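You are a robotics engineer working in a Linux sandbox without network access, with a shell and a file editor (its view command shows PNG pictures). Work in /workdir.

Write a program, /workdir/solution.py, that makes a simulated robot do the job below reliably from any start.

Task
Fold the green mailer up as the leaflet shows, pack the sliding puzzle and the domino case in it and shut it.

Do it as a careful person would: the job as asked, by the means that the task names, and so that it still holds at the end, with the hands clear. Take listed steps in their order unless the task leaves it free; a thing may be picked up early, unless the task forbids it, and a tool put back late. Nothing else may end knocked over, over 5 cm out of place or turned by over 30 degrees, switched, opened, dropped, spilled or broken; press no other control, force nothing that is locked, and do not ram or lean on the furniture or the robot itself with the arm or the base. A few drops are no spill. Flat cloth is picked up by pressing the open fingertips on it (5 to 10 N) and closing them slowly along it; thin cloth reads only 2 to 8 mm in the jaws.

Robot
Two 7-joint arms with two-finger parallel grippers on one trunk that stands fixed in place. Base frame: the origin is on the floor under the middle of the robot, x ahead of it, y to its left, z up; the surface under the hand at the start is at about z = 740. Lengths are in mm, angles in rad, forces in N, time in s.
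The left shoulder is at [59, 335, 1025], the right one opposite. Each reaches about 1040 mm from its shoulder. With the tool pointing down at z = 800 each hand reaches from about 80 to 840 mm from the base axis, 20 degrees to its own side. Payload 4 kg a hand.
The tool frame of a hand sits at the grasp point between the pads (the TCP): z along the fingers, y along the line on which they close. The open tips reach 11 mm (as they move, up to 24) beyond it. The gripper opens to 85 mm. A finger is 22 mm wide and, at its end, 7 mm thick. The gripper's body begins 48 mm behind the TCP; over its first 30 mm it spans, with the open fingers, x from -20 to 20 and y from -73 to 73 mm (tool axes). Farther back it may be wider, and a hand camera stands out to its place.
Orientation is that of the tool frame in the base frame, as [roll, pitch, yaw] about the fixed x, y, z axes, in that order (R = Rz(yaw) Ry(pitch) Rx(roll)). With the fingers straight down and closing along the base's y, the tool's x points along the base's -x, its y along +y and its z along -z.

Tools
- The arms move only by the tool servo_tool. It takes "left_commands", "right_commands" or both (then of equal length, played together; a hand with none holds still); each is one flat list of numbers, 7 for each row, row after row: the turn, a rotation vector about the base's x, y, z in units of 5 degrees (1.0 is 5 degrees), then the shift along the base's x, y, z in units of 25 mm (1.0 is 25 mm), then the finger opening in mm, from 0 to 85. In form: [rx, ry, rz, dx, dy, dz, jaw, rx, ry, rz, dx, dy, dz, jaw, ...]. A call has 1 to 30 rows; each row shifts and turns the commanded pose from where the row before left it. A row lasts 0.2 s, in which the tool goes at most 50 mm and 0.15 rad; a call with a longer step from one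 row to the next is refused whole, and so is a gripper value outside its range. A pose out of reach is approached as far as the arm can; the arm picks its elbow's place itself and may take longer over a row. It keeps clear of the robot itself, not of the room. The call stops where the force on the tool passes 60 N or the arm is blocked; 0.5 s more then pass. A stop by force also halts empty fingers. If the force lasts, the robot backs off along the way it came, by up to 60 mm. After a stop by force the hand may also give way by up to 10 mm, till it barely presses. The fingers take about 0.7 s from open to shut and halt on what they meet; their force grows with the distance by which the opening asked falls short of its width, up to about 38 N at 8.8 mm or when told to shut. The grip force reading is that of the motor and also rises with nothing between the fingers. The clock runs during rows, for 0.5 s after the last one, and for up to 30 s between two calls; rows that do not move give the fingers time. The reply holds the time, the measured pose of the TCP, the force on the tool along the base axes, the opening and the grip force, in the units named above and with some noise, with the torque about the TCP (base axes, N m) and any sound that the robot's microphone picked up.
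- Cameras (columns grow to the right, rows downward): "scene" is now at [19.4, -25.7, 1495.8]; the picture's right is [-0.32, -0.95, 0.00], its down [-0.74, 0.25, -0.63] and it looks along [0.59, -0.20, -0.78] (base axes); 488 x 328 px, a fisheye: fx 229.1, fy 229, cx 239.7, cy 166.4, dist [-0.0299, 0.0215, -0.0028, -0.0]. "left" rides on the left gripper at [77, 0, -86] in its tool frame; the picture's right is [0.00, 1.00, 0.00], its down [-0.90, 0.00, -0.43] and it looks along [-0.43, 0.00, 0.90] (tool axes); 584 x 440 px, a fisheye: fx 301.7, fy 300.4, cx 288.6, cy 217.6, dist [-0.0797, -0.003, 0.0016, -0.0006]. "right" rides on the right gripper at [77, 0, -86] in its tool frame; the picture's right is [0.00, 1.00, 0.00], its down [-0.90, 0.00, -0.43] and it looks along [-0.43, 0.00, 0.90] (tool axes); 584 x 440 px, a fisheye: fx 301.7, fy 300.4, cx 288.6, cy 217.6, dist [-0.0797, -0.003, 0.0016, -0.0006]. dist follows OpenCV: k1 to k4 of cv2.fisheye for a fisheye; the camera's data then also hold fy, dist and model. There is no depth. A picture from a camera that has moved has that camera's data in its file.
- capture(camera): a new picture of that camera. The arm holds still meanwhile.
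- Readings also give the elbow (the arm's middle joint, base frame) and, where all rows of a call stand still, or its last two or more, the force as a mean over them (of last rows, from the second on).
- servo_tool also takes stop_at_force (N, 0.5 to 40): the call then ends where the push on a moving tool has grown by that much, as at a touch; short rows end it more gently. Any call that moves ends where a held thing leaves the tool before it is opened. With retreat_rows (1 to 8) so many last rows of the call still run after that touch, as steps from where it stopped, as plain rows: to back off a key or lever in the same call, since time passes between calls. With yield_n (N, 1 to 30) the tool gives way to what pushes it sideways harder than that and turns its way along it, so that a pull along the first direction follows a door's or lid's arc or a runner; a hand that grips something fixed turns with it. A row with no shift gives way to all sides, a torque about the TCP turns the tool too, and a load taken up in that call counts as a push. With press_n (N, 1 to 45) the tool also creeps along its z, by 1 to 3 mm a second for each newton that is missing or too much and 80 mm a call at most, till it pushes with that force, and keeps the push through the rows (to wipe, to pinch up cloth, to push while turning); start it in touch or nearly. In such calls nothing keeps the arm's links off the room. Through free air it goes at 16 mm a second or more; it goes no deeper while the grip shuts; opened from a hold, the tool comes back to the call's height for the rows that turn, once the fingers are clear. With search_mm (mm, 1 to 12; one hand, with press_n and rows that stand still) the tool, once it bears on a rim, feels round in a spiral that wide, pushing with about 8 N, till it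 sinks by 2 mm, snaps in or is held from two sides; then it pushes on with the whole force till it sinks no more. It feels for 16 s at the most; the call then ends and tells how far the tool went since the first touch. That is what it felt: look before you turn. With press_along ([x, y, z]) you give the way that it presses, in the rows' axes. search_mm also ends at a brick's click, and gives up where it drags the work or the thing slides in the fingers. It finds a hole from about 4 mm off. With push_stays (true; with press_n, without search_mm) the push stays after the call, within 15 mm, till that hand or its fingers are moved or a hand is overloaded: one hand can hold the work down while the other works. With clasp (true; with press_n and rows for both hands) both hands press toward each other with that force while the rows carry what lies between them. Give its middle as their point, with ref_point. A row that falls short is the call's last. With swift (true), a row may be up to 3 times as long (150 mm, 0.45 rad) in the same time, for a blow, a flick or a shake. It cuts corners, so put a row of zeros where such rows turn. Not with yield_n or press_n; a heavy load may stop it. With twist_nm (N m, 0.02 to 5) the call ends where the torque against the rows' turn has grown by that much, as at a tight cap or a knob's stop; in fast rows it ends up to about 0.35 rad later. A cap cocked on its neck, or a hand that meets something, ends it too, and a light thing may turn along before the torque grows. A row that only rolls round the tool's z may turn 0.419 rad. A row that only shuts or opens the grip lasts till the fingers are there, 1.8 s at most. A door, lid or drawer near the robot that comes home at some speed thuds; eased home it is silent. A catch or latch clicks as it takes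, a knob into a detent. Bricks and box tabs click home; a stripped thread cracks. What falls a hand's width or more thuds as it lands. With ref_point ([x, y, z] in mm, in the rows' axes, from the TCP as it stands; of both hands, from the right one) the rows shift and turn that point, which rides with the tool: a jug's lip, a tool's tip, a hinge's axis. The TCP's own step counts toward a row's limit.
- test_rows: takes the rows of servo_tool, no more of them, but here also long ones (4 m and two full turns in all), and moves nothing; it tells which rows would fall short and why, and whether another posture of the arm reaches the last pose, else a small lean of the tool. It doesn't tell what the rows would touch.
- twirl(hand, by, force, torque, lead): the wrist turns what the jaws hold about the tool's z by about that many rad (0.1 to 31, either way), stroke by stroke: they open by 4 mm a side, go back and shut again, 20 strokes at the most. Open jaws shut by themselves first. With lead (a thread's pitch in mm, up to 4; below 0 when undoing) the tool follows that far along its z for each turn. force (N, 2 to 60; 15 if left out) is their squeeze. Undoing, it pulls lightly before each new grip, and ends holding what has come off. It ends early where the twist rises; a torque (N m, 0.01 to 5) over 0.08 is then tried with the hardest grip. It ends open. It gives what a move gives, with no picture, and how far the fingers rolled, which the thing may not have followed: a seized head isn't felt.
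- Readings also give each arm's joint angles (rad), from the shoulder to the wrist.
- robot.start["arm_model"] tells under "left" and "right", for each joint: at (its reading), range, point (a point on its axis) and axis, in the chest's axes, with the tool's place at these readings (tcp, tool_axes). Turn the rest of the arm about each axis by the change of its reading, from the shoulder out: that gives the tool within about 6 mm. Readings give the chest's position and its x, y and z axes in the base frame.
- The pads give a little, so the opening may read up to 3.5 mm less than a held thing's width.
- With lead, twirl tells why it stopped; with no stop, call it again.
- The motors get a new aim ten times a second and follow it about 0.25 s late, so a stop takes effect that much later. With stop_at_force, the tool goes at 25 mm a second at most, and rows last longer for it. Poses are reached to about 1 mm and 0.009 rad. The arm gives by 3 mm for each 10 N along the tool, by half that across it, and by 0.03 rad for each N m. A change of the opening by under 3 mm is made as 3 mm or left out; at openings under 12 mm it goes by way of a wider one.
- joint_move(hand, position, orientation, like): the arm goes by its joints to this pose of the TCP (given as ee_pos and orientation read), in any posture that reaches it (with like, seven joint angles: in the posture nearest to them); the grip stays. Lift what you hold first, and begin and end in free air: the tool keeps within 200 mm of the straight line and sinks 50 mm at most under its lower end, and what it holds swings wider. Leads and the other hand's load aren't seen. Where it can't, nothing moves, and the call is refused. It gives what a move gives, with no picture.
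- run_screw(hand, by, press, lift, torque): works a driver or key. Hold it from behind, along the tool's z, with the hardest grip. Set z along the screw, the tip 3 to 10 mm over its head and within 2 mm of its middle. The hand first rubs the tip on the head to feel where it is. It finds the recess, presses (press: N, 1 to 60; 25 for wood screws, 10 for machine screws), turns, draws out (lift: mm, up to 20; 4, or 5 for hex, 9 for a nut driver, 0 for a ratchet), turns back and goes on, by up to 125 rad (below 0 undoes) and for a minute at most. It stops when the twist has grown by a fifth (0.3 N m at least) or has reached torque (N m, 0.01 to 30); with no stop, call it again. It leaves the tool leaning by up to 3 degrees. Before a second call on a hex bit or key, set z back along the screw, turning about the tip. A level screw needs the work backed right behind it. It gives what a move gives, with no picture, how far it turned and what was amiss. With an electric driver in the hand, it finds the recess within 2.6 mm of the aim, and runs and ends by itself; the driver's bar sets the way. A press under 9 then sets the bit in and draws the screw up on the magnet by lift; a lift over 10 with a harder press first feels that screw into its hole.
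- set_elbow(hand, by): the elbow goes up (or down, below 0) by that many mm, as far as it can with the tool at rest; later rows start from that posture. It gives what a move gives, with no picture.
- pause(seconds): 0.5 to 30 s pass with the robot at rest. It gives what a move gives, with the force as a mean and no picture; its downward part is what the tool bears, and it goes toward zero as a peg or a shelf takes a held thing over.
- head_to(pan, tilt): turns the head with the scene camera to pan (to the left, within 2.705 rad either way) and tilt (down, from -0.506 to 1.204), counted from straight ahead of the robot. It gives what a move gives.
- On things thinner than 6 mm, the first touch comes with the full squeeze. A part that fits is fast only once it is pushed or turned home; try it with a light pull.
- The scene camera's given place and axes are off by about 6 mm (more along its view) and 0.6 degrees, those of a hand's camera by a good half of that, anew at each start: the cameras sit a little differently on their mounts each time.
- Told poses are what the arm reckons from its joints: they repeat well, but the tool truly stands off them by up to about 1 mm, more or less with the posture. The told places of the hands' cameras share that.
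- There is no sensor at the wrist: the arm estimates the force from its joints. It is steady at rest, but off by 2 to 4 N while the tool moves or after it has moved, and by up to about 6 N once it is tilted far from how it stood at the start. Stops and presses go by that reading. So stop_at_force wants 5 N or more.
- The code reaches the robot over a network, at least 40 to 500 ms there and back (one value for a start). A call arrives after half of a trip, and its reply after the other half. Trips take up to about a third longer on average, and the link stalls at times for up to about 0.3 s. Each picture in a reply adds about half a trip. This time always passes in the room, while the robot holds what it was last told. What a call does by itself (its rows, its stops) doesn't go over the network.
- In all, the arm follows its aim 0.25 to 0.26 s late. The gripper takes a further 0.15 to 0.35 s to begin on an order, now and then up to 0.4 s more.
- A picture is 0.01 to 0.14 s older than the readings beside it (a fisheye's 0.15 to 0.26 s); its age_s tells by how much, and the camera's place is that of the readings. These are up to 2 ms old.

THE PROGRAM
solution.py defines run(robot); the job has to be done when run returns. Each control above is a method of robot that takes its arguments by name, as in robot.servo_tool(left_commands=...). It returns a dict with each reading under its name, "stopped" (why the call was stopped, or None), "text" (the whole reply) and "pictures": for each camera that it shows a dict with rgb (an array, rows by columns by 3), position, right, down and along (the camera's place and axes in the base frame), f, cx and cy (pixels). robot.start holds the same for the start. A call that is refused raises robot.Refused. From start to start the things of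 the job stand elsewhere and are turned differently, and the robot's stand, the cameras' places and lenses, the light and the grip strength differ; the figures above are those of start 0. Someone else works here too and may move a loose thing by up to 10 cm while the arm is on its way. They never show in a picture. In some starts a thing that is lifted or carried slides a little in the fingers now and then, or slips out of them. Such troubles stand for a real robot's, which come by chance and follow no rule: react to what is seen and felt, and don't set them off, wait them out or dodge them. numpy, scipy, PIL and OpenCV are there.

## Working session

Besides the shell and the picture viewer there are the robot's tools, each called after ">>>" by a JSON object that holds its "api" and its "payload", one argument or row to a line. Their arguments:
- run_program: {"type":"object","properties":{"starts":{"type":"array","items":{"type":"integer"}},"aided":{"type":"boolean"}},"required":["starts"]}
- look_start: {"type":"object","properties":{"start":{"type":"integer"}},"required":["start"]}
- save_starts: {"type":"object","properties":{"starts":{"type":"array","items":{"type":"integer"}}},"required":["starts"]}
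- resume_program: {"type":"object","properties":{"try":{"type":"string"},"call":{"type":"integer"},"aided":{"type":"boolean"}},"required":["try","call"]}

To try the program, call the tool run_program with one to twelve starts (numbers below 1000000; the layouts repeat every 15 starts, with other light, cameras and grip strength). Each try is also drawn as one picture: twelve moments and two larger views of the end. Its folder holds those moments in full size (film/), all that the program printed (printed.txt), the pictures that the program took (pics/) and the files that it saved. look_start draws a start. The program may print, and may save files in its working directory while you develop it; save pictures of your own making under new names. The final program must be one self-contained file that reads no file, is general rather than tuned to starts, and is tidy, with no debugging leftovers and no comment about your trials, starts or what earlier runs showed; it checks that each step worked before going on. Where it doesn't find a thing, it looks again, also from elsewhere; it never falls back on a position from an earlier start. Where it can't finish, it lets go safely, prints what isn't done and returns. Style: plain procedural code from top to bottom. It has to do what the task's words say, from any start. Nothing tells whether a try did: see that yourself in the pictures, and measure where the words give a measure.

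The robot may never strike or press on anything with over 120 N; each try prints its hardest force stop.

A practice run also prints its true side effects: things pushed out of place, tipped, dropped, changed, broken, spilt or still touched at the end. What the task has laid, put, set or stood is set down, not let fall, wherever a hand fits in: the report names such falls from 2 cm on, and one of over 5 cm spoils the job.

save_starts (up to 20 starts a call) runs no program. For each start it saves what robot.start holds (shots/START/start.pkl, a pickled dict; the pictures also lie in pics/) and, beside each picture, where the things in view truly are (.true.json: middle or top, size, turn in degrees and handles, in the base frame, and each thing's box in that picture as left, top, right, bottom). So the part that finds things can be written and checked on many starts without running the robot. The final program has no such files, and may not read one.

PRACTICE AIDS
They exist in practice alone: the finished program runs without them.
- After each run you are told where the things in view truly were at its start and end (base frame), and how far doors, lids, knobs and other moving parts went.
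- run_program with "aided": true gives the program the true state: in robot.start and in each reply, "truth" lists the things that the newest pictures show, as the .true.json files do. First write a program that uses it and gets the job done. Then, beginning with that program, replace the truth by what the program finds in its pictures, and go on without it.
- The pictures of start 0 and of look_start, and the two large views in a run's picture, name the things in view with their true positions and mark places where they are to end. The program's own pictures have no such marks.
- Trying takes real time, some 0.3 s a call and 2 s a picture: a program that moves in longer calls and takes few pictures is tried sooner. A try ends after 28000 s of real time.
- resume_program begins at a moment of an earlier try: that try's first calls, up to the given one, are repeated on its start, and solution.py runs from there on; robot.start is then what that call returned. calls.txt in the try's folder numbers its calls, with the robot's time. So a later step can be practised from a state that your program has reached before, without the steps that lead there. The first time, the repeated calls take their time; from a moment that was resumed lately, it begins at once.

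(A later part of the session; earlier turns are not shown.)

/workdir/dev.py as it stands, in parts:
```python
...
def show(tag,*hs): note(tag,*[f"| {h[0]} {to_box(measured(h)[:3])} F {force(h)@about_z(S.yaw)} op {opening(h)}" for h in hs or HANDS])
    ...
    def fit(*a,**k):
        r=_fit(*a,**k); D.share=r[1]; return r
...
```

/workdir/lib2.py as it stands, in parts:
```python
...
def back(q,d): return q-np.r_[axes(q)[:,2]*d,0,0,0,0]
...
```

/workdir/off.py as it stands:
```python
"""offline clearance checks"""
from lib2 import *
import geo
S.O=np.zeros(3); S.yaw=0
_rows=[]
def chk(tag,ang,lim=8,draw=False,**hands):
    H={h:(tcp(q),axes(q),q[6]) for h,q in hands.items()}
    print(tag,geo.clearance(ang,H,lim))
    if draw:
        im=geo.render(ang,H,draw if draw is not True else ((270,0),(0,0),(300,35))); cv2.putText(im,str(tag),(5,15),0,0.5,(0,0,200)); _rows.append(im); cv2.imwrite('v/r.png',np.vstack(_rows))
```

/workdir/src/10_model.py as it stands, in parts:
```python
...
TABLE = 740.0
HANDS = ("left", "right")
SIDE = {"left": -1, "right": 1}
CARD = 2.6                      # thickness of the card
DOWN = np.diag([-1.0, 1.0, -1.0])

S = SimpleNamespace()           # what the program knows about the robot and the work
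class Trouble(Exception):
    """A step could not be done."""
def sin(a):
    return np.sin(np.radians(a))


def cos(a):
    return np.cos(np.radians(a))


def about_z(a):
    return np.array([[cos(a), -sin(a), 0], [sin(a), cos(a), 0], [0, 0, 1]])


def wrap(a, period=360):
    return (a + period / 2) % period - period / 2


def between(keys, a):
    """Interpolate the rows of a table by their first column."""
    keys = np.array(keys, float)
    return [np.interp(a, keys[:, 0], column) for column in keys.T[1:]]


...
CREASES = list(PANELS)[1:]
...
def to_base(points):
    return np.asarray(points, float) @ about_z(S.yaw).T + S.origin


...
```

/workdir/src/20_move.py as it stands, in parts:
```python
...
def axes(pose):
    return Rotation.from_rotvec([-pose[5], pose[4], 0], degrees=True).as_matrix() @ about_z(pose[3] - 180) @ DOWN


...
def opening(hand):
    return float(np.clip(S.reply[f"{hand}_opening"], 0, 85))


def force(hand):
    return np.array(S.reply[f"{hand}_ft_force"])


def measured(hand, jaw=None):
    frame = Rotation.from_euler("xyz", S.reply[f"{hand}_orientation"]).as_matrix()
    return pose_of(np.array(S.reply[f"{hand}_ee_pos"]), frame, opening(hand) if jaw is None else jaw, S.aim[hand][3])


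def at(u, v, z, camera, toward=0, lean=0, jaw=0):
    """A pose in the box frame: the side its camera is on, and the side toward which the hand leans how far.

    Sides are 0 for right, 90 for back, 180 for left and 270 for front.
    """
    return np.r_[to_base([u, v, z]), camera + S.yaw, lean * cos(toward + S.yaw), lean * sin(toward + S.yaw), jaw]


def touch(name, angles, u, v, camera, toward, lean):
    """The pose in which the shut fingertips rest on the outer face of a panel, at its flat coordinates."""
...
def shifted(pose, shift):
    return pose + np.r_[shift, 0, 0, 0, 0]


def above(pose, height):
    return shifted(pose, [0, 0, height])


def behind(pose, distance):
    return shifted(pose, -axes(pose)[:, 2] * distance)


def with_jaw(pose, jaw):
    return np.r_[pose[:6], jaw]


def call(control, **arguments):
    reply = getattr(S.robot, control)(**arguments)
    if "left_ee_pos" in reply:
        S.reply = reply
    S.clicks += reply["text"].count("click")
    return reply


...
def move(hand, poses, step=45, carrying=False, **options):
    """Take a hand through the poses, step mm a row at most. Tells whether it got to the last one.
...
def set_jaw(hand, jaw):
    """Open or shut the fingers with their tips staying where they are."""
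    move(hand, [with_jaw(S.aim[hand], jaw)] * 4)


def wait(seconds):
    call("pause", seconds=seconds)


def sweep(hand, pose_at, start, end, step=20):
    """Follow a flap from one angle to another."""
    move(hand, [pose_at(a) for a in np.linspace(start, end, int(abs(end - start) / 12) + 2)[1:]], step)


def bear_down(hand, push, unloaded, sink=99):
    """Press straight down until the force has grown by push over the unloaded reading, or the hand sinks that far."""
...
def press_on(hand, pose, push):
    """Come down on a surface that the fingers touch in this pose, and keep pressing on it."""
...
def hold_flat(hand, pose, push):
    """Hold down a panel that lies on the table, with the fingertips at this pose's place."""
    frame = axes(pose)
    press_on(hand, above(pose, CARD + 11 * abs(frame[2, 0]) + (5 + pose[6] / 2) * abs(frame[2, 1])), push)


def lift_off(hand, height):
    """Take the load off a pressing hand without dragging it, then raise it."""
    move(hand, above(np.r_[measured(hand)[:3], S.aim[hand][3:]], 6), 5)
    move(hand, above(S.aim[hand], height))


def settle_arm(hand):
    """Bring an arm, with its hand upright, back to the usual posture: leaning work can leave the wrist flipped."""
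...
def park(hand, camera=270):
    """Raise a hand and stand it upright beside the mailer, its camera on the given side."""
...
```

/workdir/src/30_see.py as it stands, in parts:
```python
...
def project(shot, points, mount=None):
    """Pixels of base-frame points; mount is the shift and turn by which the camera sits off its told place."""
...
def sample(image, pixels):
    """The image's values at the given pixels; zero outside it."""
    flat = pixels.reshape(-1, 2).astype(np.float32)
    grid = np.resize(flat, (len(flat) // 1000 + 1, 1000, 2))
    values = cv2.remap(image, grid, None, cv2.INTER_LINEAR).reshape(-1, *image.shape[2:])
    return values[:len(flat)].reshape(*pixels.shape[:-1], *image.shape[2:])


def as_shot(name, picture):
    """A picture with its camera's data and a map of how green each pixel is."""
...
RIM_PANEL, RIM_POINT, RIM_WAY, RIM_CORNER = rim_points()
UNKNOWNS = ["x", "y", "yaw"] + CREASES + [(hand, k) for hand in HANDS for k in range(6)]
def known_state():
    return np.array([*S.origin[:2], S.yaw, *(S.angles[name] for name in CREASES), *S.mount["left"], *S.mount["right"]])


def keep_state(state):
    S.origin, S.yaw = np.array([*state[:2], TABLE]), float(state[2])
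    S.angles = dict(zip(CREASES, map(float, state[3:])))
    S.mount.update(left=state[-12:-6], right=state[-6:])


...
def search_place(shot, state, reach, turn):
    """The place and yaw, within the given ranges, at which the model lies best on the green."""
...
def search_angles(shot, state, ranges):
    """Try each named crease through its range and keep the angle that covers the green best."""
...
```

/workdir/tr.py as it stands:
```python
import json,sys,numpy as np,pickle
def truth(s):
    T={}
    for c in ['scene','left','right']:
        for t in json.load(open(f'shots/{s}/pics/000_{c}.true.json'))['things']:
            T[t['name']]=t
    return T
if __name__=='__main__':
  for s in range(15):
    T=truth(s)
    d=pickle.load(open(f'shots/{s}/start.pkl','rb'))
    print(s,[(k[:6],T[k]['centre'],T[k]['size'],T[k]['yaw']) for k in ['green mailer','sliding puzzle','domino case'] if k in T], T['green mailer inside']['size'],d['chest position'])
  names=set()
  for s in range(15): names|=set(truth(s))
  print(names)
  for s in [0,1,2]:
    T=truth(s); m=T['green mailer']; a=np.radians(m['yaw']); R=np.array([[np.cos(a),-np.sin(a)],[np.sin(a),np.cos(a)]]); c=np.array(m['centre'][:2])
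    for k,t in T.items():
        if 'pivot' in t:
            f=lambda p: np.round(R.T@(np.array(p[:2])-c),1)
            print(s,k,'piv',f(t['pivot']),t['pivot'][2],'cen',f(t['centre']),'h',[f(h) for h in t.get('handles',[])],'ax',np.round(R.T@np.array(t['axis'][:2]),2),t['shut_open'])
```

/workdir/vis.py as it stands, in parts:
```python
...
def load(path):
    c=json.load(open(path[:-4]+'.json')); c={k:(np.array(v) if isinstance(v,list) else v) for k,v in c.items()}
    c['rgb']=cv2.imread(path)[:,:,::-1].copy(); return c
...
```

```bash
cd /workdir && cat > src/35_items.py <<'E'
# ---------------------------------------------------------------- seeing the table and the things to pack

def plan_view(shot, x, y, yaw, reach, height, scale):
    """The picture as it lies on a level plane around x, y; columns run along yaw, scale mm a pixel."""
    steps = np.arange(-reach, reach + 1, scale)
    grid = np.stack([*np.meshgrid(steps, steps), np.zeros((len(steps), len(steps)))], axis=-1)
    return sample(shot.rgb, project(shot, grid @ about_z(yaw).T + [x, y, TABLE + height])) + 8


def table_edge(shot, y):
    """The x of the table's near edge, where the grey top gives way to the redder floor; None if it doesn't show."""
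    colour = np.log(plan_view(shot, 470, y, 0, 200, 0, 1))[:, 50:-50]
    bare = (colour[..., 1] - (colour[..., 0] + colour[..., 2]) / 2 < 0.12) & (colour.max(axis=-1) > np.log(24))
    redness = colour[..., 0] - colour[..., 2]
    drop = cv2.blur(redness, (8, 1))[:, :-10] - cv2.blur(redness, (8, 1))[:, 10:]
    usable = cv2.erode(bare.astype(np.uint8), np.ones((3, 23)))[:, 5:-5] > 0
    score = np.sum(np.clip(drop, -0.25, 0.25) * usable, axis=0) / np.maximum(usable.sum(axis=0), 60)
    return 324.5 + np.argmax(score) if score.max() > 0.1 else None


def item_print(name, scale):
    """What an item's top looks like: how blue for the puzzle, how dark for the domino case."""
    x, y = np.meshgrid(*(np.arange(-size // 2 + 2, size // 2 - 1) for size in ITEMS[name]))
    if name == "sliding puzzle":
        yellow = (np.round(x / 15.5) + np.round(y / 15.5)) % 2
        pattern = np.where(np.maximum(abs(x), abs(y)) > 23, 1, -yellow)
    else:
        pips = [(-10, -31), (10, -31), (-10, -11), (10, -11), (-10, 11), (0, 21), (10, 31)]
        pattern = sum(np.hypot(x - a, y - b) < 3 for a, b in pips) + 0.7 * (y == 0) * (abs(x) < 17)
    return cv2.GaussianBlur(pattern.astype(np.float32), (0, 0), 1.2)[::scale, ::scale]


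def item_match(view, name, scale):
    """How well an item's print matches a plan view at best, and how many mm from the view's middle."""
    if name == "sliding puzzle":
        feature = (view[..., 2] - view[..., 0]) / (view[..., 2] + view[..., 0])
    else:
        grey = view.mean(axis=-1)
        feature = 1 - grey / cv2.morphologyEx(grey, cv2.MORPH_CLOSE, np.ones((10 // scale | 1,) * 2))
    pattern = item_print(name, scale)
    contrast = cv2.matchTemplate(feature, pattern, cv2.TM_CCOEFF) / (pattern.var() * pattern.size)
    score = cv2.matchTemplate(feature, pattern, cv2.TM_CCOEFF_NORMED) * (contrast > 0.08)
    _, best, _, place = cv2.minMaxLoc(score)
    return best, (np.array(place) - (np.array(score.shape[::-1]) - 1) / 2) * scale


def find_item(shot, name, x, y, reach, height):
    """An item's x, y and the yaw of its width, if it lies near x, y with its top at that height."""
    period = 90 if name == "sliding puzzle" else 360
    best, yaw = 0, 0
    for turns, reach, scale in ((np.arange(0, period, 7.5), reach + 50, 2), (np.arange(-6, 7), 56, 1)):
        matches = [(*item_match(plan_view(shot, x, y, yaw + turn, reach, height, scale), name, scale), yaw + turn)
                   for turn in turns]
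        best, shift, yaw = max(matches, key=lambda match: match[0])
        x, y = [x, y] + about_z(yaw)[:2, :2] @ shift
    S.best = best
    return np.array([x, y, yaw]) if best > 0.62 else None


E
python3 - <<'E'
import re
s=open('/workdir/src/10_model.py').read()
if 'ITEMS' not in s:
    s=s.replace('DOWN = np.diag','ITEMS = {"sliding puzzle": (56, 56), "domino case": (42, 84)}      # width and length\nITEM_HEIGHT = 18\nDOWN = np.diag',1)
open('/workdir/src/10_model.py','w').write(s)
E
cat > ti.py <<'E'
from tv import *
exec(open('src/35_items.py').read())
from tr import truth
def test(tag,shot,T):
    o=tag
    for nm in ITEMS:
        t=time.time(); r=find_item(shot,nm,620,-170,280,23); tt=T[nm]
        o+=f' | {S.best:.2f} '+(str(np.r_[r[:2]-tt['centre'][:2],wrap(r[2]-tt['yaw'],90)]) if r is not None else 'None')+f' {time.time()-t:.1f}s'
    print(o)
EDGE={s:410 for s in range(15)}; EDGE.update({6:460,8:460,10:460,13:460,14:460,9:510})
for s in range(15):
    d=pickle.load(open(f'shots/{s}/start.pkl','rb')); test(str(s),as_shot('right',d['pictures']['right']),truth(s))
    sh=as_shot('left',d['pictures']['left']); print('    edge',EDGE[s],table_edge(sh,sh.position[1]),sh.position[0])
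for r in ('044_start8','044_start27'):
    for f in sorted(glob.glob(f'runs/{r}/cap*.pkl')):
        n,p,T,seen,snap=pickle.load(open(f,'rb')); sh=as_shot(n,p)
        if n=='right': test(f,sh,T)
        print('   edge',f,table_edge(sh,sh.position[1]),sh.position)
E
python3 ti.py
```

```text
0 | 0.90 [-0.3  1.4  0.5] 0.2s | 0.98 [1.2 2.  0. ] 0.8s
    edge 410 410.5 424.0
1 | 0.89 [ 1.1 -1.6 -0.5] 0.1s | 0.96 [ 1.2 -2.3  0. ] 0.7s
    edge 410 410.5 373.2
2 | 0.89 [3.7 3.2 0. ] 0.2s | 0.95 [ 3.8  1.4 -0.5] 0.7s
    edge 410 406.5 356.4
3 | 0.85 [-0.1  0.8 -0.5] 0.2s | 0.98 [0.2 0.1 0. ] 0.7s
    edge 410 411.5 414.4
4 | 0.92 [-0.3 -0.8  0.5] 0.2s | 0.97 [ 1.2 -0.4  0. ] 0.7s
    edge 410 408.5 437.4
5 | 0.92 [-0. -1.  0.] 0.2s | 0.98 [ 1.9 -1.2  0.5] 0.7s
    edge 410 409.5 442.6
6 | 0.86 [ 2.  -0.5  0.5] 0.2s | 0.93 [ 3.8 -2.   0. ] 0.7s
    edge 460 451.5 345.1
7 | 0.88 [-2.1  0.8  0.5] 0.2s | 0.97 [-0.6  1.4  0. ] 0.7s
    edge 410 408.5 345.5
8 | 0.87 [-0.  -0.5  1. ] 0.2s | 0.96 [ 1.  -0.1  0. ] 0.7s
    edge 460 459.5 457.8
9 | 0.86 [-1.3  1.4 -0.5] 0.2s | 0.93 [-0.4  1.8  0. ] 0.7s
    edge 510 503.5 415.0
10 | 0.91 [-7.  1.  0.] 0.2s | 0.93 [-3.2  1.7  0.5] 0.7s
    edge 460 458.5 446.7
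11 | 0.82 [-3.9 -0.1  0. ] 0.2s | 0.61 None 0.7s
    edge 410 410.5 419.5
12 | 0.80 [-4.8 -6.  -0.5] 0.2s | 0.83 [-4.5 -5.6  1. ] 0.7s
    edge 410 404.5 425.5
13 | 0.70 [ 3.2  0.2 -7. ] 0.2s | 0.46 None 0.7s
    edge 460 459.5 426.7
14 | 0.83 [-0.6 -0.8 -0.5] 0.2s | 0.97 [ 0.9 -0.7  0. ] 0.7s
    edge 460 459.5 457.4
   edge runs/044_start8/cap003.pkl 458.5 [ 563.9   28.4 1067. ]
   edge runs/044_start8/cap005.pkl 460.5 [640.9 -48.9 986.8]
   edge runs/044_start8/cap007.pkl 458.5 [ 696.3   28.5 1067.7]
runs/044_start8/cap010.pkl | 0.89 [0.8 2.4 0. ] 0.2s | 0.95 [0.9 2.9 0.5] 0.7s
   edge runs/044_start8/cap010.pkl 464.5 [ 522.8  -32.3 1068.2]
runs/044_start8/cap012.pkl | 0.92 [-2.9  4.4  0. ] 0.2s | 0.96 [-3.1  4.2  0. ] 0.7s
   edge runs/044_start8/cap012.pkl 458.5 [ 676.2  -32.7 1038. ]
runs/044_start8/cap014.pkl | 0.91 [0.9 0.5 0.5] 0.2s | 0.97 [1.4 1.  0. ] 0.7s
   edge runs/044_start8/cap014.pkl 464.5 [ 521.7 -198.6 1097.5]
runs/044_start8/cap016.pkl | 0.94 [ 1.9 -1.   0. ] 0.1s | 0.95 [ 2.  -0.2  0. ] 0.6s
   edge runs/044_start8/cap016.pkl 465.5 [ 565.6 -315.2  966.9]
   edge runs/044_start27/cap003.pkl 403.5 [ 509.2  241.6 1065.7]
   edge runs/044_start27/cap005.pkl 409.5 [587.7 164.5 986.4]
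   edge runs/044_start27/cap007.pkl 415.5 [ 645.   242.7 1067. ]
runs/044_start27/cap010.pkl | 0.86 [-0.3  1.3  0.5] 0.1s | 0.98 [-1.   0.5  0. ] 0.6s
   edge runs/044_start27/cap010.pkl 407.5 [ 510.1   61.1 1067.2]
runs/044_start27/cap012.pkl | 0.87 [-0.3 -6.3  1.5] 0.2s | 0.96 [ 0.3 -4.3  0. ] 0.7s
   edge runs/044_start27/cap012.pkl 412.5 [ 642.9   60.7 1038. ]
runs/044_start27/cap014.pkl | 0.90 [-1.2  1.  -0.5] 0.1s | 0.97 [-0.5  2.7  0. ] 0.6s
   edge runs/044_start27/cap014.pkl 407.5 [ 522.2 -200.2 1097.3]
runs/044_start27/cap016.pkl | 0.89 [-1.1  1.   0.5] 0.2s | 0.95 [-1.2  1.5  0. ] 0.8s
   edge runs/044_start27/cap016.pkl 408.5 [ 441.6 -128.8  966.4]
```

```bash
cd /workdir && cat > tp.py <<'E'
from off import *
A={'front wall':90,'back wall':90}
for s in ('left','right'):
    for n in ('front ear','back ear','outer wall','wall top','inner wall'): A[s+' '+n]=90
def pk(u,v,z,pitch,roll,jaw): return np.r_[u,v,z,270,roll,-pitch,jaw]
def P(u,v,z,pitch,roll,jaw):
    q=pk(u,v,z,pitch,roll,jaw); return q
for tag,q in (('puz',P(14,2,9,12,0,62)),('puz16',P(18,2,9,12,0,62)),('puz p8',P(16,2,9,8,0,62)),('puz p25',P(16,2,9,25,0,62)),('dom',P(-34,3,10,12,12,48)),('dom',P(-36,3,10,12,15,48)),('dom',P(-32,3,10,12,10,48)),('dom25',P(-34,3,10,25,12,48)),
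    ('push',P(-25,2,8,12,0,0)),('push',P(-2,2,8,12,0,0))):
    chk(tag,A,10,draw=((270,0),(0,0)) if tag in('puz','dom') else False,right=q)
E
python3 tp.py
```

```text
puz r.pad-b:4 r.knu-riw:4 r.cpl-riw:3
puz16 r.pad-b:4 r.knu-riw:0 r.cpl-rwt:1 r.cpl-riw:-1
puz p8 r.pad-b:5 r.knu-riw:2 r.cpl-riw:1 r.box-l:9
puz p25 r.pad-b:2 r.fol-b:9 r.knu-riw:2 r.lnk-fw:10 r.cpl-riw:0 r.palm-fw:7
dom r.pad-b:-1 r.fol-b:5 r.fol-table:7 r.knu-lwt:4 r.knu-liw:5 r.cpl-lwt:2
dom r.pad-b:-1 r.fol-b:3 r.fol-table:6 r.knu-lwt:6 r.knu-liw:7 r.cpl-lwt:4
dom r.pad-b:0 r.fol-b:6 r.fol-table:9 r.knu-lwt:4 r.knu-liw:5 r.cpl-lwt:2
dom25 r.pad-b:-1 r.fol-b:3 r.fol-table:5 r.knu-lwt:3 r.knu-liw:3 r.lnk-fw:10 r.cpl-lwt:1 r.cpl-liw:1 r.palm-fw:7
push r.pad-b:3
push r.pad-b:3
```

```bash
cd /workdir && grep -h -E '^(grab|hold|press|grip)' runs/03[0-9]_start4/printed.txt runs/04[0-3]*/printed.txt | cut -c1-170 | sort | uniq | head -40; python3 - <<'E'
from tr import *
for s in range(15):
    T=truth(s); print(s,T['green mailer']['centre'][:2],T['green mailer']['yaw'],[(T[k]['centre'][:2],T[k]['yaw']) for k in ('sliding puzzle','domino case')])
E
grep -h -B1 -A3 -E "stopped|left the tool|as far as" runs/0[34]*/log.txt | grep -v -E '^(t:|left_|right_|--|==)' | cut -c1-260 | sort | uniq -c | sort -rn | head
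```

```text
grab | l [-22.1 -54.8  29.3] F [-0.3 -2.3  0.1] op 2.7
grab | l [-22.6 -52.8  29.6] F [-0.4 -1.6  0.1] op 2.7
grab | r [ 22.3 -55.   30.5] F [3.2 0.6 3.1] op 2.7
grab | r [ 22.5 -54.3  31.3] F [ 1.  -0.2 -1.7] op 2.7
grip | l [  0.2  54.  194.3] F [-0.1  0.3  0.6] op 2.7 | r [84.3 -3.4 76.6] F [ 5.1 -1.9 12.8] op 59.8
hold left 1 f0 [ 0.2 -0.9  1.6] e [-0.6  1.2 -0.7] cmd-q [-1.5  0.8 -8.1] tip-q [ 1.1 -0.9  0.1]
hold left 1 f0 [ 0.4 -0.8  0.3] e [-2.3  0.8  0.3] cmd-q [-0.7  0.7 -6.7] tip-q [ 1.  -0.1 -0.2]
hold left 1 f0 [-1.   0.4  2.1] e [-1.8 -0.1 -1.1] cmd-q [-0.3 -0.3 -9. ] tip-q [ 1.2  1.2 -0.3]
hold left 1 f0 [-2.6 -2.2  2.3] e [ 0.3  0.3 -1.2] cmd-q [-1.1  1.3 -7.4] tip-q [ 0.8 -0.3 -0.5]
hold left 2 f0 [ 1.3 -0.5  0.8] e [-0.3  0.1 -2.3] cmd-q [ -3.8   0.8 -13.2] tip-q [ 0.6 -1.5 -0.7]
hold left 3 f0 [ 0.8 -0.9  1.5] e [-0.3  0.9 -0.8] cmd-q [ -4.6   0.9 -16.2] tip-q [ 0.2 -1.2 -0.7]
hold right 3 f0 [-4.1  0.9  1. ] e [ 0.5  0.3 -2.1] cmd-q [ -2.8  -3.  -14.4] tip-q [-0.   0.9 -0.3]
hold | l [-149.5  168.6   43.2] F [1.8 1.1 3.3] op 0.0 | r [ -0.9 -39.7  11.2] F [-2.5 -2.9 18.9] op 85.5
hold | l [-26.8  13.8   2.7] F [ 0.2  0.5 25.7] op 85.5
press 0 | r [85.1 -3.5 66.1] F [ 5.1 -2.5 10.8] op 0.0
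press 0 | r [86.  -3.1 24. ] F [ 3.2 -2.3  8. ] op 9.2
press 1 | r [85.  -3.5 65.9] F [ 5.4 -1.9 18.3] op 0.0
press 1 | r [85.9 -3.1 24. ] F [ 3.2 -3.1 16. ] op 9.2
press 2 | r [84.2 -3.3 76.7] F [ 5.  -1.7 12.8] op 59.8
press 2 | r [84.8 -3.6 65.1] F [ 5.2 -2.7 25.1] op 0.0
press 2 | r [85.9 -3.  23.9] F [ 4.8 -4.  23.4] op 9.2
press 3 | l [-83.4  -3.7  65.1] F [-1.  -2.  34.2] op 0.0
press 3 | l [-84.7  -3.   64.9] F [ 0.7 -2.7 34.1] op 0.0
press 3 | r [84.7 -3.6 64.9] F [ 5.2 -1.1 29. ] op 0.0
press 3 | r [85.7 -3.2 23.6] F [ 3.1 -2.  29.1] op 9.2
press 4 | l [-84.2  -3.4   9.5] F [ 3.  -0.1 32.3] op 9.2
press 4 | r [85.5 -2.9 21.2] F [ 3.9 -1.9 31.1] op 9.2
press 5 | l [-82.3  -3.4  27.5] F [ 7.9 -0.9 57. ] op 20.7
press 5 | r [85.7 -3.  16.9] F [ 1.9 -0.3 31.5] op 9.2
0 [533.0, 84.0] -123.0 [([554.0, -200.0], 170.0), ([528.0, -302.0], 163.0)]
1 [618.0, 292.0] -48.0 [([552.0, -87.0], -97.0), ([655.0, -106.0], -104.0)]
2 [534.0, 79.0] -69.0 [([510.0, -245.0], -151.0), ([554.0, -340.0], -158.0)]
3 [529.0, 142.0] -67.0 [([551.0, -152.0], 159.0), ([505.0, -247.0], 152.0)]
4 [556.0, 120.0] -83.0 [([480.0, -189.0], -114.0), ([573.0, -239.0], -121.0)]
5 [559.0, 70.0] -116.0 [([611.0, -271.0], 89.0), ([506.0, -262.0], 82.0)]
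6 [618.0, 194.0] -84.0 [([571.0, -150.0], -158.0), ([604.0, -250.0], -165.0)]
7 [541.0, 113.0] -112.0 [([622.0, -147.0], 113.0), ([523.0, -182.0], 106.0)]
8 [595.0, 27.0] -83.0 [([648.0, -266.0], 168.0), ([620.0, -367.0], 161.0)]
9 [612.0, 146.0] -85.0 [([639.0, -201.0], -71.0), ([740.0, -174.0], -78.0)]
10 [570.0, 78.0] -84.0 [([645.0, -267.0], -89.0), ([749.0, -273.0], -96.0)]
11 [519.0, 85.0] -102.0 [([687.0, -239.0], 12.0), ([672.0, -135.0], 5.0)]
12 [545.0, 236.0] -81.0 [([526.0, -179.0], 21.0), ([495.0, -79.0], 14.0)]
13 [593.0, 260.0] -105.0 [([735.0, -13.0], -144.0), ([790.0, -102.0], -151.0)]
14 [592.0, 217.0] -112.0 [([663.0, -59.0], 158.0), ([617.0, -153.0], 151.0)]
      3 head pan, tilt: [0.403, 0.785]
      2 right joints allow a turn about the tool's z of: [0.0, -6.109]
      2 chest axes: [[1.0, 0.0, 0.0], [0.0, 1.0, 0.0], [0.0, 0.0, 1.0]]
      1 stopped in row 7 (left hand): the held thing left the tool; the commanded pose is now the measured one
      1 stopped in row 3 (right hand): the held thing left the tool; the commanded pose is now the measured one
      1 stopped in row 2 (left hand): the held thing left the tool; the commanded pose is now the measured one
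      1 right hand out of reach, approached as far as the arm can: row 25 (row 25: joint 7 at its end (1 is at the shoulder); short by 2.0 mm and 0.052 rad)
      1 right hand out of reach, approached as far as the arm can: row 24 (row 24: joint 7 at its end (1 is at the shoulder); short by 3.0 mm and 0.07 rad)
      1 left hand out of reach, approached as far as the arm can: row 4 (row 4: joint 6, 7 at its end (1 is at the shoulder); short by 39.0 mm and 0.035 rad)
      1 left hand out of reach, approached as far as the arm can: row 4 (row 4: joint 6, 7 at its end (1 is at the shoulder); short by 3.0 mm and 0.052 rad)
```

```bash
cd /workdir && cat > src/40_look.py <<'E'
# ---------------------------------------------------------------- looking about

def take(camera):
    return as_shot(camera, call("capture", camera=camera)["pictures"][camera])


def look(hand, ranges):
    """Fit the mailer's place, and the creases within their ranges, to a new picture. Tells whether it matched."""
    shot = take(hand)
    spread = {"x": 10, "y": 10, "yaw": 5, **{name: 3 for name in CREASES if S.angles[name]}}
    spread.update(dict.fromkeys(ranges, 12))
    state, share = fit([shot], search_angles(shot, known_state(), ranges), spread)
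    if share < 0.7:
        moved = fit([shot], search_angles(shot, search_place(shot, state, 120, 30), ranges), spread)
        state, share = moved if moved[1] > share + 0.05 else (state, share)
    if share > 0.55:
        keep_state(state)
    return share > 0.55


def inspect(hand, ranges=None):
    """Look at the mailer from where a free hand is, and if need be from higher up and from aside."""
    pose = S.aim[hand]
    for shift in ([0, 0, 0], [0, 0, 70], [-50, -60 * SIDE[hand], 90]):
        if any(shift):
            move(hand, within_reach(hand, shifted(pose, shift)))
        if look(hand, ranges or {}):
            return
    raise Trouble("the mailer can't be made out")


def hover(hand, x, y, height, spin):
    """Bring a hand upright and open over a place, or as near to it as it reaches."""
    move(hand, within_reach(hand, np.array([x, y, TABLE + height, spin, 0, 0, 85])))


def find_blank():
    """Find the flat blank, and from several views of it how the hand cameras sit on their mounts."""
    for y in (170, 20, 320, 170):
        hover("right", 500, -350, 260, 180)
        hover("left", 570, y, 270, 180)
        shot = take("left")
        start = np.r_[570, y, -90, np.zeros(len(UNKNOWNS) - 3)]
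        spread = {"x": 20, "y": 20, "yaw": 10}
        state, share = fit([shot], search_place(shot, start, 240, 180), spread)
        if share < 0.5:
            continue
        keep_state(state)
        x, y, _ = to_base([0, 50, 0])
        shots = []
        for height, spin in ((230, 180), (150, 270), (230, 360)):
            hover("left", x, y, height, spin)
            shots.append(take("left"))
        hover("left", 480, 480, 260, 215)
        for height, spin in ((200, 0), (230, 180)):
            hover("right", x, min(y - 60, 60), height, spin)
            shots.append(take("right"))
        spread.update({(hand, k): 3.5 if k < 3 else 0.35 for hand in HANDS for k in range(6)})
        state, share = fit(shots, state, spread)
        if share > 0.6:
            keep_state(state)
            return shots
    raise Trouble("the flat mailer wasn't found")


def search_item(name, places):
    """Look for an item from above the given places, and then from all round them."""
    x, y = places[0]
    for x, y in [*places, (x + 120, y), (x - 80, y - 130), (x - 80, y + 130), (620, -170), (620, -330), (620, 0)]:
        hover("right", x, y, 250, 180)
        found = find_item(take("right"), name, x, y, 280, ITEM_HEIGHT + 3)
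        if found is not None:
            return found
    raise Trouble(f"the {name} wasn't found")


def survey():
    """Find the blank, the table's edge and the items, and choose where along the edge to fold."""
    hover("right", 500, -350, 260, 180)
    for hand in HANDS:
        settle_arm(hand)
    edges = [table_edge(shot, shot.position[1]) for shot in find_blank()]
    if edges.count(None) > 2:
        raise Trouble("the table's edge wasn't found")
    S.edge = np.median([edge for edge in edges if edge is not None])
    S.items = {name: search_item(name, [(640, -170)]) for name in ITEMS}
    swept = np.vstack([RIM_POINT @ about_z(yaw).T + [S.edge + x, 0, 0] for x, yaw in ((72, -65), (25, -90))])
    for S.work_y in range(200, 251, 10):
        if all(np.hypot(swept[:, 0] - x, swept[:, 1] + S.work_y - y).min() > 75 for x, y, _ in S.items.values()):
            break
    hover("right", 480, -250, 260, 180)


E
cat > src/50_tray.py <<'E'
# ---------------------------------------------------------------- sliding the blank to the table's edge

def drag(shift):
    """Slide the blank under a pressing finger; it lags a little behind."""
    pose = np.r_[to_base([0, -10, 0]), 215, 0, 0, 0]
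    move("left", above(pose, 60))
    hold_flat("left", pose, 12)
    move("left", shifted(S.aim["left"], shift * (1.12 + 5 / np.linalg.norm(shift))), 4)
    lift_off("left", 60)


def swivel(turn, pivot):
    """Turn the blank by pushing the edge of its left side flap round the point where it pivots."""
    way, centre = np.sign(turn), to_base(pivot)
    start = to_base([-195, 71 * way, -0.5]) - centre
    path = []
    for angle in np.linspace(0, turn + 2.3 * way, 12):
        point = centre + about_z(angle) @ start
        path.append(np.r_[point, max(270 + S.yaw + angle, 160), np.clip((420 - point[0]) / 10, 0, 12), 0, 0])
    move("left", [above(path[0], 100), above(path[0], 10)])
    move("left", path[0], 4)
    move("left", path[1:], 8)
    move("left", above(path[-1], 60))


def view_from_above(ranges=None):
    move("left", within_reach("left", np.r_[to_base([0, -10, 170]), max(270 + S.yaw, 180), 0, 0, 0]))
    inspect("left", ranges)


def slide_to_edge():
    """Lay the blank aslant with its front wall over the table's edge, where a finger gets under it."""
    goal, yaw, pivot = np.array([S.edge + 72, S.work_y, TABLE]), -65, [60, 55, 0]
    for _ in range(12):
        view_from_above()
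        if abs(wrap(yaw - S.yaw)) > 4:
            shift = goal + about_z(yaw) @ pivot - to_base(pivot)
            shift[0] = min(shift[0] + 20, 0)
            if np.linalg.norm(shift) > 40:
                drag(shift)
            else:
                swivel(np.clip(wrap(yaw - S.yaw), -40, 65), pivot)
        elif np.linalg.norm(goal - S.origin) > 5:
            drag(goal - S.origin)
        else:
            return
    raise Trouble("the blank doesn't slide into place")


# ---------------------------------------------------------------- the front and back walls

def start_back_crease():
    """Hold the back wall down and swing the front of the blank up, so that the lid stands off the table after."""
    def under(v, z, u=-35):
        return at(u, v, z, 270, 280, 50)

    def arc(a):
        r, u = between([(0, 160, -35), (60, 150, -20), (90, 145, -20)], a)
        return under(54.6 - r * cos(a) - 8 * sin(a), r * sin(a) - 8 * cos(a), u)

    for _ in range(3):
        slide_to_edge()
        holding = at(0, 90, 0, 450, 90, 17, 85)
        move("left", above(holding, 150))
        hold_flat("left", holding, 20)
        move("right", [under(-150, 120), under(-145, -25), under(-110, -25), arc(0)])
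        sweep("right", arc, 0, 92)
        sweep("right", arc, 92, 20, 25)
        move("right", [under(-160, 60), under(-160, 200)])
        lift_off("left", 150)
        move("left", [at(0, 0, 150, 450, jaw=85), at(0, 0, 70, 450, jaw=85)])
        move("left", at(0, 0, 2, 450, jaw=85), 8)
        move("left", at(0, 0, 170, 450, jaw=85))
        S.angles["back wall"] = 38
        inspect("left", {"back wall": (0, 60)})
        if S.angles["back wall"] > 28:
            return
        park("right")
    raise Trouble("the lid doesn't stay up from the table")


def fold_back_wall():
    """Hold the base down and push the back wall far past upright, since the card springs back."""
    keys = [(35, 120, 325, 165, 78), (45, 95, 315, 160, 78), (55, 88, 305, 158, 78), (75, 56, 290, 158, 72),
            (90, 52, 280, 158, 65), (115, 50, 260, 160, 55), (150, 50, 245, 165, 45)]

    def push(a):
        r, *stance = between(keys, a)
        return touch("back wall", {"back wall": a}, -66, 54.6 + r, *stance)

    for dwell in (15, 30, 30):
        move("left", [at(-150, 60, 170, 320), at(-150, 170, 120, 320, 170, 76), at(-150, 170, 44, 320, 170, 76)])
        holding = at(0, -40, 0, 270, 270, 54, 85)
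        move("right", above(holding, 100))
        hold_flat("right", holding, 20)
        move("left", at(-68, 160, 44, 320, 165, 76), 20)
        sweep("left", push, 35, 156)
        wait(dwell)
        sweep("left", push, 156, 70)
        move("left", behind(S.aim["left"], 100))
        lift_off("right", 0)
        move("right", [above(behind(S.aim["right"], 100), 50), at(230, -50, 200, 270)])
        move("left", [above(S.aim["left"], 100), at(-160, 0, 170, 270)])
        S.angles.update({"back wall": 84, "left back ear": -10, "right back ear": -10})
        view_from_above({"back wall": (35, 100)})
        if S.angles["back wall"] > 75:
            return
    raise Trouble("the back wall doesn't stay up")


def fold_front_wall():
    """Hold the base down and push the front wall from below, likewise far past upright."""
    keys = [(-20, -35, 54, 285, 50), (20, -35, 48, 285, 50), (60, -20, 45, 300, 55), (100, 12, 45, 320, 55),
            (170, 18, 47, 330, 50)]

    def push(a):
        u, r, *stance = between(keys, a)
        return touch("front wall", {"front wall": a}, u, -54.6 - r, 270, *stance)

    for dwell in (15, 30, 30):
        holding = at(-28, 14, 0, 270, 270, 4, 85)
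        move("left", above(holding, 120))
        hold_flat("left", holding, 25)
        move("right", [at(60, -160, 150, 270, 300, 30), at(-35, -150, 100, 270, 285, 50),
                       at(-35, -145, -25, 270, 285, 50), push(-20)])
        sweep("right", push, -20, 165)
        wait(dwell)
        sweep("right", push, 165, 65)
        move("right", above(behind(S.aim["right"], 60), 80))
        lift_off("left", 100)
        park("right", 0)
        S.angles.update({"front wall": 84, "left front ear": -10, "right front ear": -10})
        view_from_above({"front wall": (0, 100)})
        if S.angles["front wall"] > 72:
            return
        park("right")
    raise Trouble("the front wall doesn't stay up")


# ---------------------------------------------------------------- holding the mailer by its front wall

def grip_pose(hand, jaw=0, v=-54.6):
    s = SIDE[hand]
    return at(22 * s, v, 30, 270 - 270 * s, 90 - 90 * s, 18, jaw)


def holds_card(hand):
    return 1.2 < opening(hand) < 6


def grab(hand):
    for _ in range(3):
        move(hand, above(grip_pose(hand, 50, -60), 150))
        inspect(hand)
        move(hand, above(grip_pose(hand, 50, -60), 60))
        move(hand, grip_pose(hand, 50, -60), 20)
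        move(hand, [grip_pose(hand, 20, -57), *[grip_pose(hand)] * 4], 5)
        if holds_card(hand):
            S.angles["front wall"] = 90
            return
        release(hand)
    raise Trouble("the front wall can't be gripped")


def release(hand):
    move(hand, [with_jaw(above(S.aim[hand], 2), 40)] * 3)
    move(hand, above(S.aim[hand], 170))


def carry(x, y):
    """Slide the mailer square to the table's edge with the right hand, which keeps holding it."""
    goal = np.array([x, y, TABLE])
    for _ in range(4):
        if not holds_card("right"):
            release("right")
            grab("right")
        S.origin, S.yaw = goal, -90.0
        if not move("right", grip_pose("right"), 10, carrying=True):
            S.origin = S.origin + S.aim["right"][:3] - grip_pose("right")[:3]
            S.origin[2] = TABLE
        move("left", at(-170, -30, 170, 270))
        inspect("left")
        if holds_card("right") and np.linalg.norm(S.origin - goal) < 7 and abs(S.yaw + 90) < 3:
            return
        move("left", at(-300, 10, 260, 270))
        release("right")
    raise Trouble("the mailer can't be moved into place")


# ---------------------------------------------------------------- the ears and the side walls

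def fold_ear(hand, name):
    s, end = SIDE[hand], 1 if "back" in name else -1

    def push(a):
        toward, lean = between([(0, 0, 55), (90, 0, 55), (170, -28 * end, 40)], a)
        return touch(name, {"back wall": 83, "front wall": 90, name: a}, 121 * s, 74 * end,
                     270, 90 - s * (90 - toward), lean)

    beside = shifted(push(-25), about_z(S.yaw) @ [0, 16 * end, 0])
    move(hand, [behind(beside, 70), beside, push(-25)])
    sweep(hand, push, -25, 164)
    wait(3)
    sweep(hand, push, 164, 65)
    move(hand, behind(S.aim[hand], 70))
    S.angles[name] = 92


def fold_ears(hand):
    """Turn both ears of this hand's side in, while the other hand holds the mailer."""
    s, ears = SIDE[hand], [f"{hand} front ear", f"{hand} back ear"]
    for _ in range(3):
        move(hand, at(190 * s, -60, 150, 270, 90 - 90 * s, 45))
        fold_ear(hand, ears[0])
        move(hand, [at(190 * s, 20, 90, 270, 90 - 90 * s, 55), at(190 * s, 105, 80, 270, 90 - 90 * s, 55)])
        fold_ear(hand, ears[1])
        move(hand, at(170 * s, -30, 170, 270, 90 - 90 * s, 15))
        inspect(hand, dict.fromkeys(ears, (-15, 95)))
        if min(S.angles[name] for name in ears) > 45:
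            S.angles.update(dict.fromkeys(ears, 92))
            return
    raise Trouble(f"the {hand} ears don't stay in")


def straighten_back_wall():
    """The side walls only roll in over the ears when the back wall stands about upright."""
    def push(a):
        return touch("back wall", {"back wall": a}, 70, 100.6, 270, 20, 58)

    move("right", [at(190, 105, 100, 270, 0, 55), behind(push(55), 70), push(55)])
    sweep("right", push, 55, 100, 8)
    wait(3)
    sweep("right", push, 100, 70, 5)
    move("right", behind(S.aim["right"], 70))


def raise_right_wall():
    """Get under the right side flap where it overhangs the table and stand it up."""
    def push(a):
        r, v, *stance = between([(15, 48, -44, 300, 50), (40, 48, -44, 320, 56), (70, 50, -43, 335, 56),
                                 (90, 52, -42, 340, 55)], a)
        return touch("right outer wall", {"right outer wall": a}, 88.2 + r, v, 270, *stance)

    before = shifted(push(-20), about_z(S.yaw) @ [0, -35, 0])
    move("right", [above(before, 120), before, push(-20)], 30)
    sweep("right", push, -20, 90)
    wait(3)
    move("right", [push(70), at(160, -40, 45, 270, 355, 60)], 20)


def raise_left_wall():
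    """The same on the left, where the arm has to come from the flap's end."""
    def corner_at(u, v, z, toward, lean):
        pose = at(u, v, z, toward + 180, toward, lean)
        return shifted(pose, -11 * axes(pose)[:, 0])

    path = [corner_at(*key) for key in (
        (-240, -42, -10, 208, 62), (-205, -42, -10, 208, 62), (-203, -40, 20, 204, 62), (-185, -25, 45, 192, 65),
        (-155, -10, 45, 180, 65), (-128, 0, 42, 180, 65), (-105, 0, 48, 180, 65), (-89, 0, 52, 180, 62))]
    move("left", [above(path[0], 120), path[0]])
    move("left", path[1:], 13)
    wait(3)
    move("left", [*path[6:3:-1], corner_at(-190, 0, 60, 180, 65)], 25)


def roll_wall(hand):
    """Roll the inner wall over the ears with the open fingers as a vee, and press its tabs into their slots."""
    s = SIDE[hand]
    keys = [(185, 78, 76, 20), (150, 84, 76, 32), (122, 90, 74, 46), (94, 96, 66, 58), (66, 94, 52, 62),
            (48, 78, 38, 62), (42, 57, 26, 56), (44, 36, 10, 46), (54, 20, 0, 35.5), (60, 15, 0, 29.5),
            (69, 18, 8, 20.7), (76, 16.5, 5, 13.6), (80.3, 15, 0, 9.2)]
    path = [at(s * (u + jaw / 2 * cos(lean)), -4, z - jaw / 2 * sin(lean), 270, 90 - 90 * s, lean, jaw)
            for u, z, lean, jaw in keys]
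    move(hand, path[0])
    move(hand, path[1:7], 10)
    move(hand, path[7:10], 8)
    move(hand, [*path[10:], path[-1], path[-1]], 4)
    unloaded = force(hand)
    set_jaw(hand, 5)
    bear_down(hand, 50, unloaded, sink=4)
    move(hand, np.r_[measured(hand)[:3], S.aim[hand][3:]], 8)
    move(hand, [with_jaw(path[-1], 34)] * 4)
    move(hand, above(S.aim[hand], 85))
    set_jaw(hand, 0)


def fold_side_wall(hand):
    """Fold this hand's side wall until it stands locked, while the other hand holds the mailer."""
    s, (outer, top, inner) = SIDE[hand], (f"{hand} {part}" for part in ("outer wall", "wall top", "inner wall"))
    for _ in range(3):
        if S.angles[outer] < 30:
            park(hand)
            raise_left_wall() if hand == "left" else raise_right_wall()
        roll_wall(hand)
        move(hand, at(170 * s, -30, 170, 270, 90 - 90 * s, 15))
        S.angles.update(dict.fromkeys((outer, top, inner), 90))
        inspect(hand, {outer: (0, 90), top: (0, 90), inner: (0, 90)})
        if S.angles[outer] > 78:
            S.angles.update(dict.fromkeys((outer, top, inner), 90))
            move(hand, at(85 * s, -4, 110, 270))
            press_on(hand, at(85 * s, -4, 66, 270), 32)
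            lift_off(hand, 100)
            return
    raise Trouble(f"the {hand} side wall doesn't lock")


def fold_all_ears():
    park("left")
    grab("right")
    carry(S.edge + 25, S.work_y)
    fold_ears("left")
    change_hands("left")
    fold_ears("right")
    straighten_back_wall()


def change_hands(holder):
    """Let this hand take over the hold on the front wall."""
    other = "right" if holder == "left" else "left"
    park(holder, 270 - 270 * SIDE[holder])
    release(other)
    park(other)
    grab(holder)


def fold_side_walls():
    fold_side_wall("right")
    change_hands("right")
    fold_side_wall("left")


E
python3 - <<'E'
s=open('/workdir/src/20_move.py').read()
if 'def within_reach' not in s:
    s=s.replace('''def call(control''','''def overreach(hand, pose):
    """The level shift that brings a pose's wrist within easy reach of the shoulder."""
    arm = pose[:3] - 333 * axes(pose)[:, 2] - [59, -335 * SIDE[hand], 1025]
    return np.r_[arm[:2] * min(0, np.sqrt(715 ** 2 - arm[2] ** 2) / np.hypot(*arm[:2]) - 1), 0]


def within_reach(hand, pose):
    return shifted(pose, overreach(hand, pose))


def call(control''',1)
open('/workdir/src/20_move.py','w').write(s)
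E
cat src/90_run.py
```

```text
def begin(robot):
    S.robot, S.reply, S.clicks = robot, robot.start, 0
    S.aim = {"left": np.array([0, 0, 0, 300.0]), "right": np.array([0, 0, 0, 60.0])}
    S.aim = {hand: measured(hand) for hand in HANDS}
    S.mount = {name: np.zeros(6) for name in ("left", "right", "scene")}
    S.origin, S.yaw, S.angles = np.array([570, 150, TABLE]), -90.0, dict.fromkeys(CREASES, 0.0)
```

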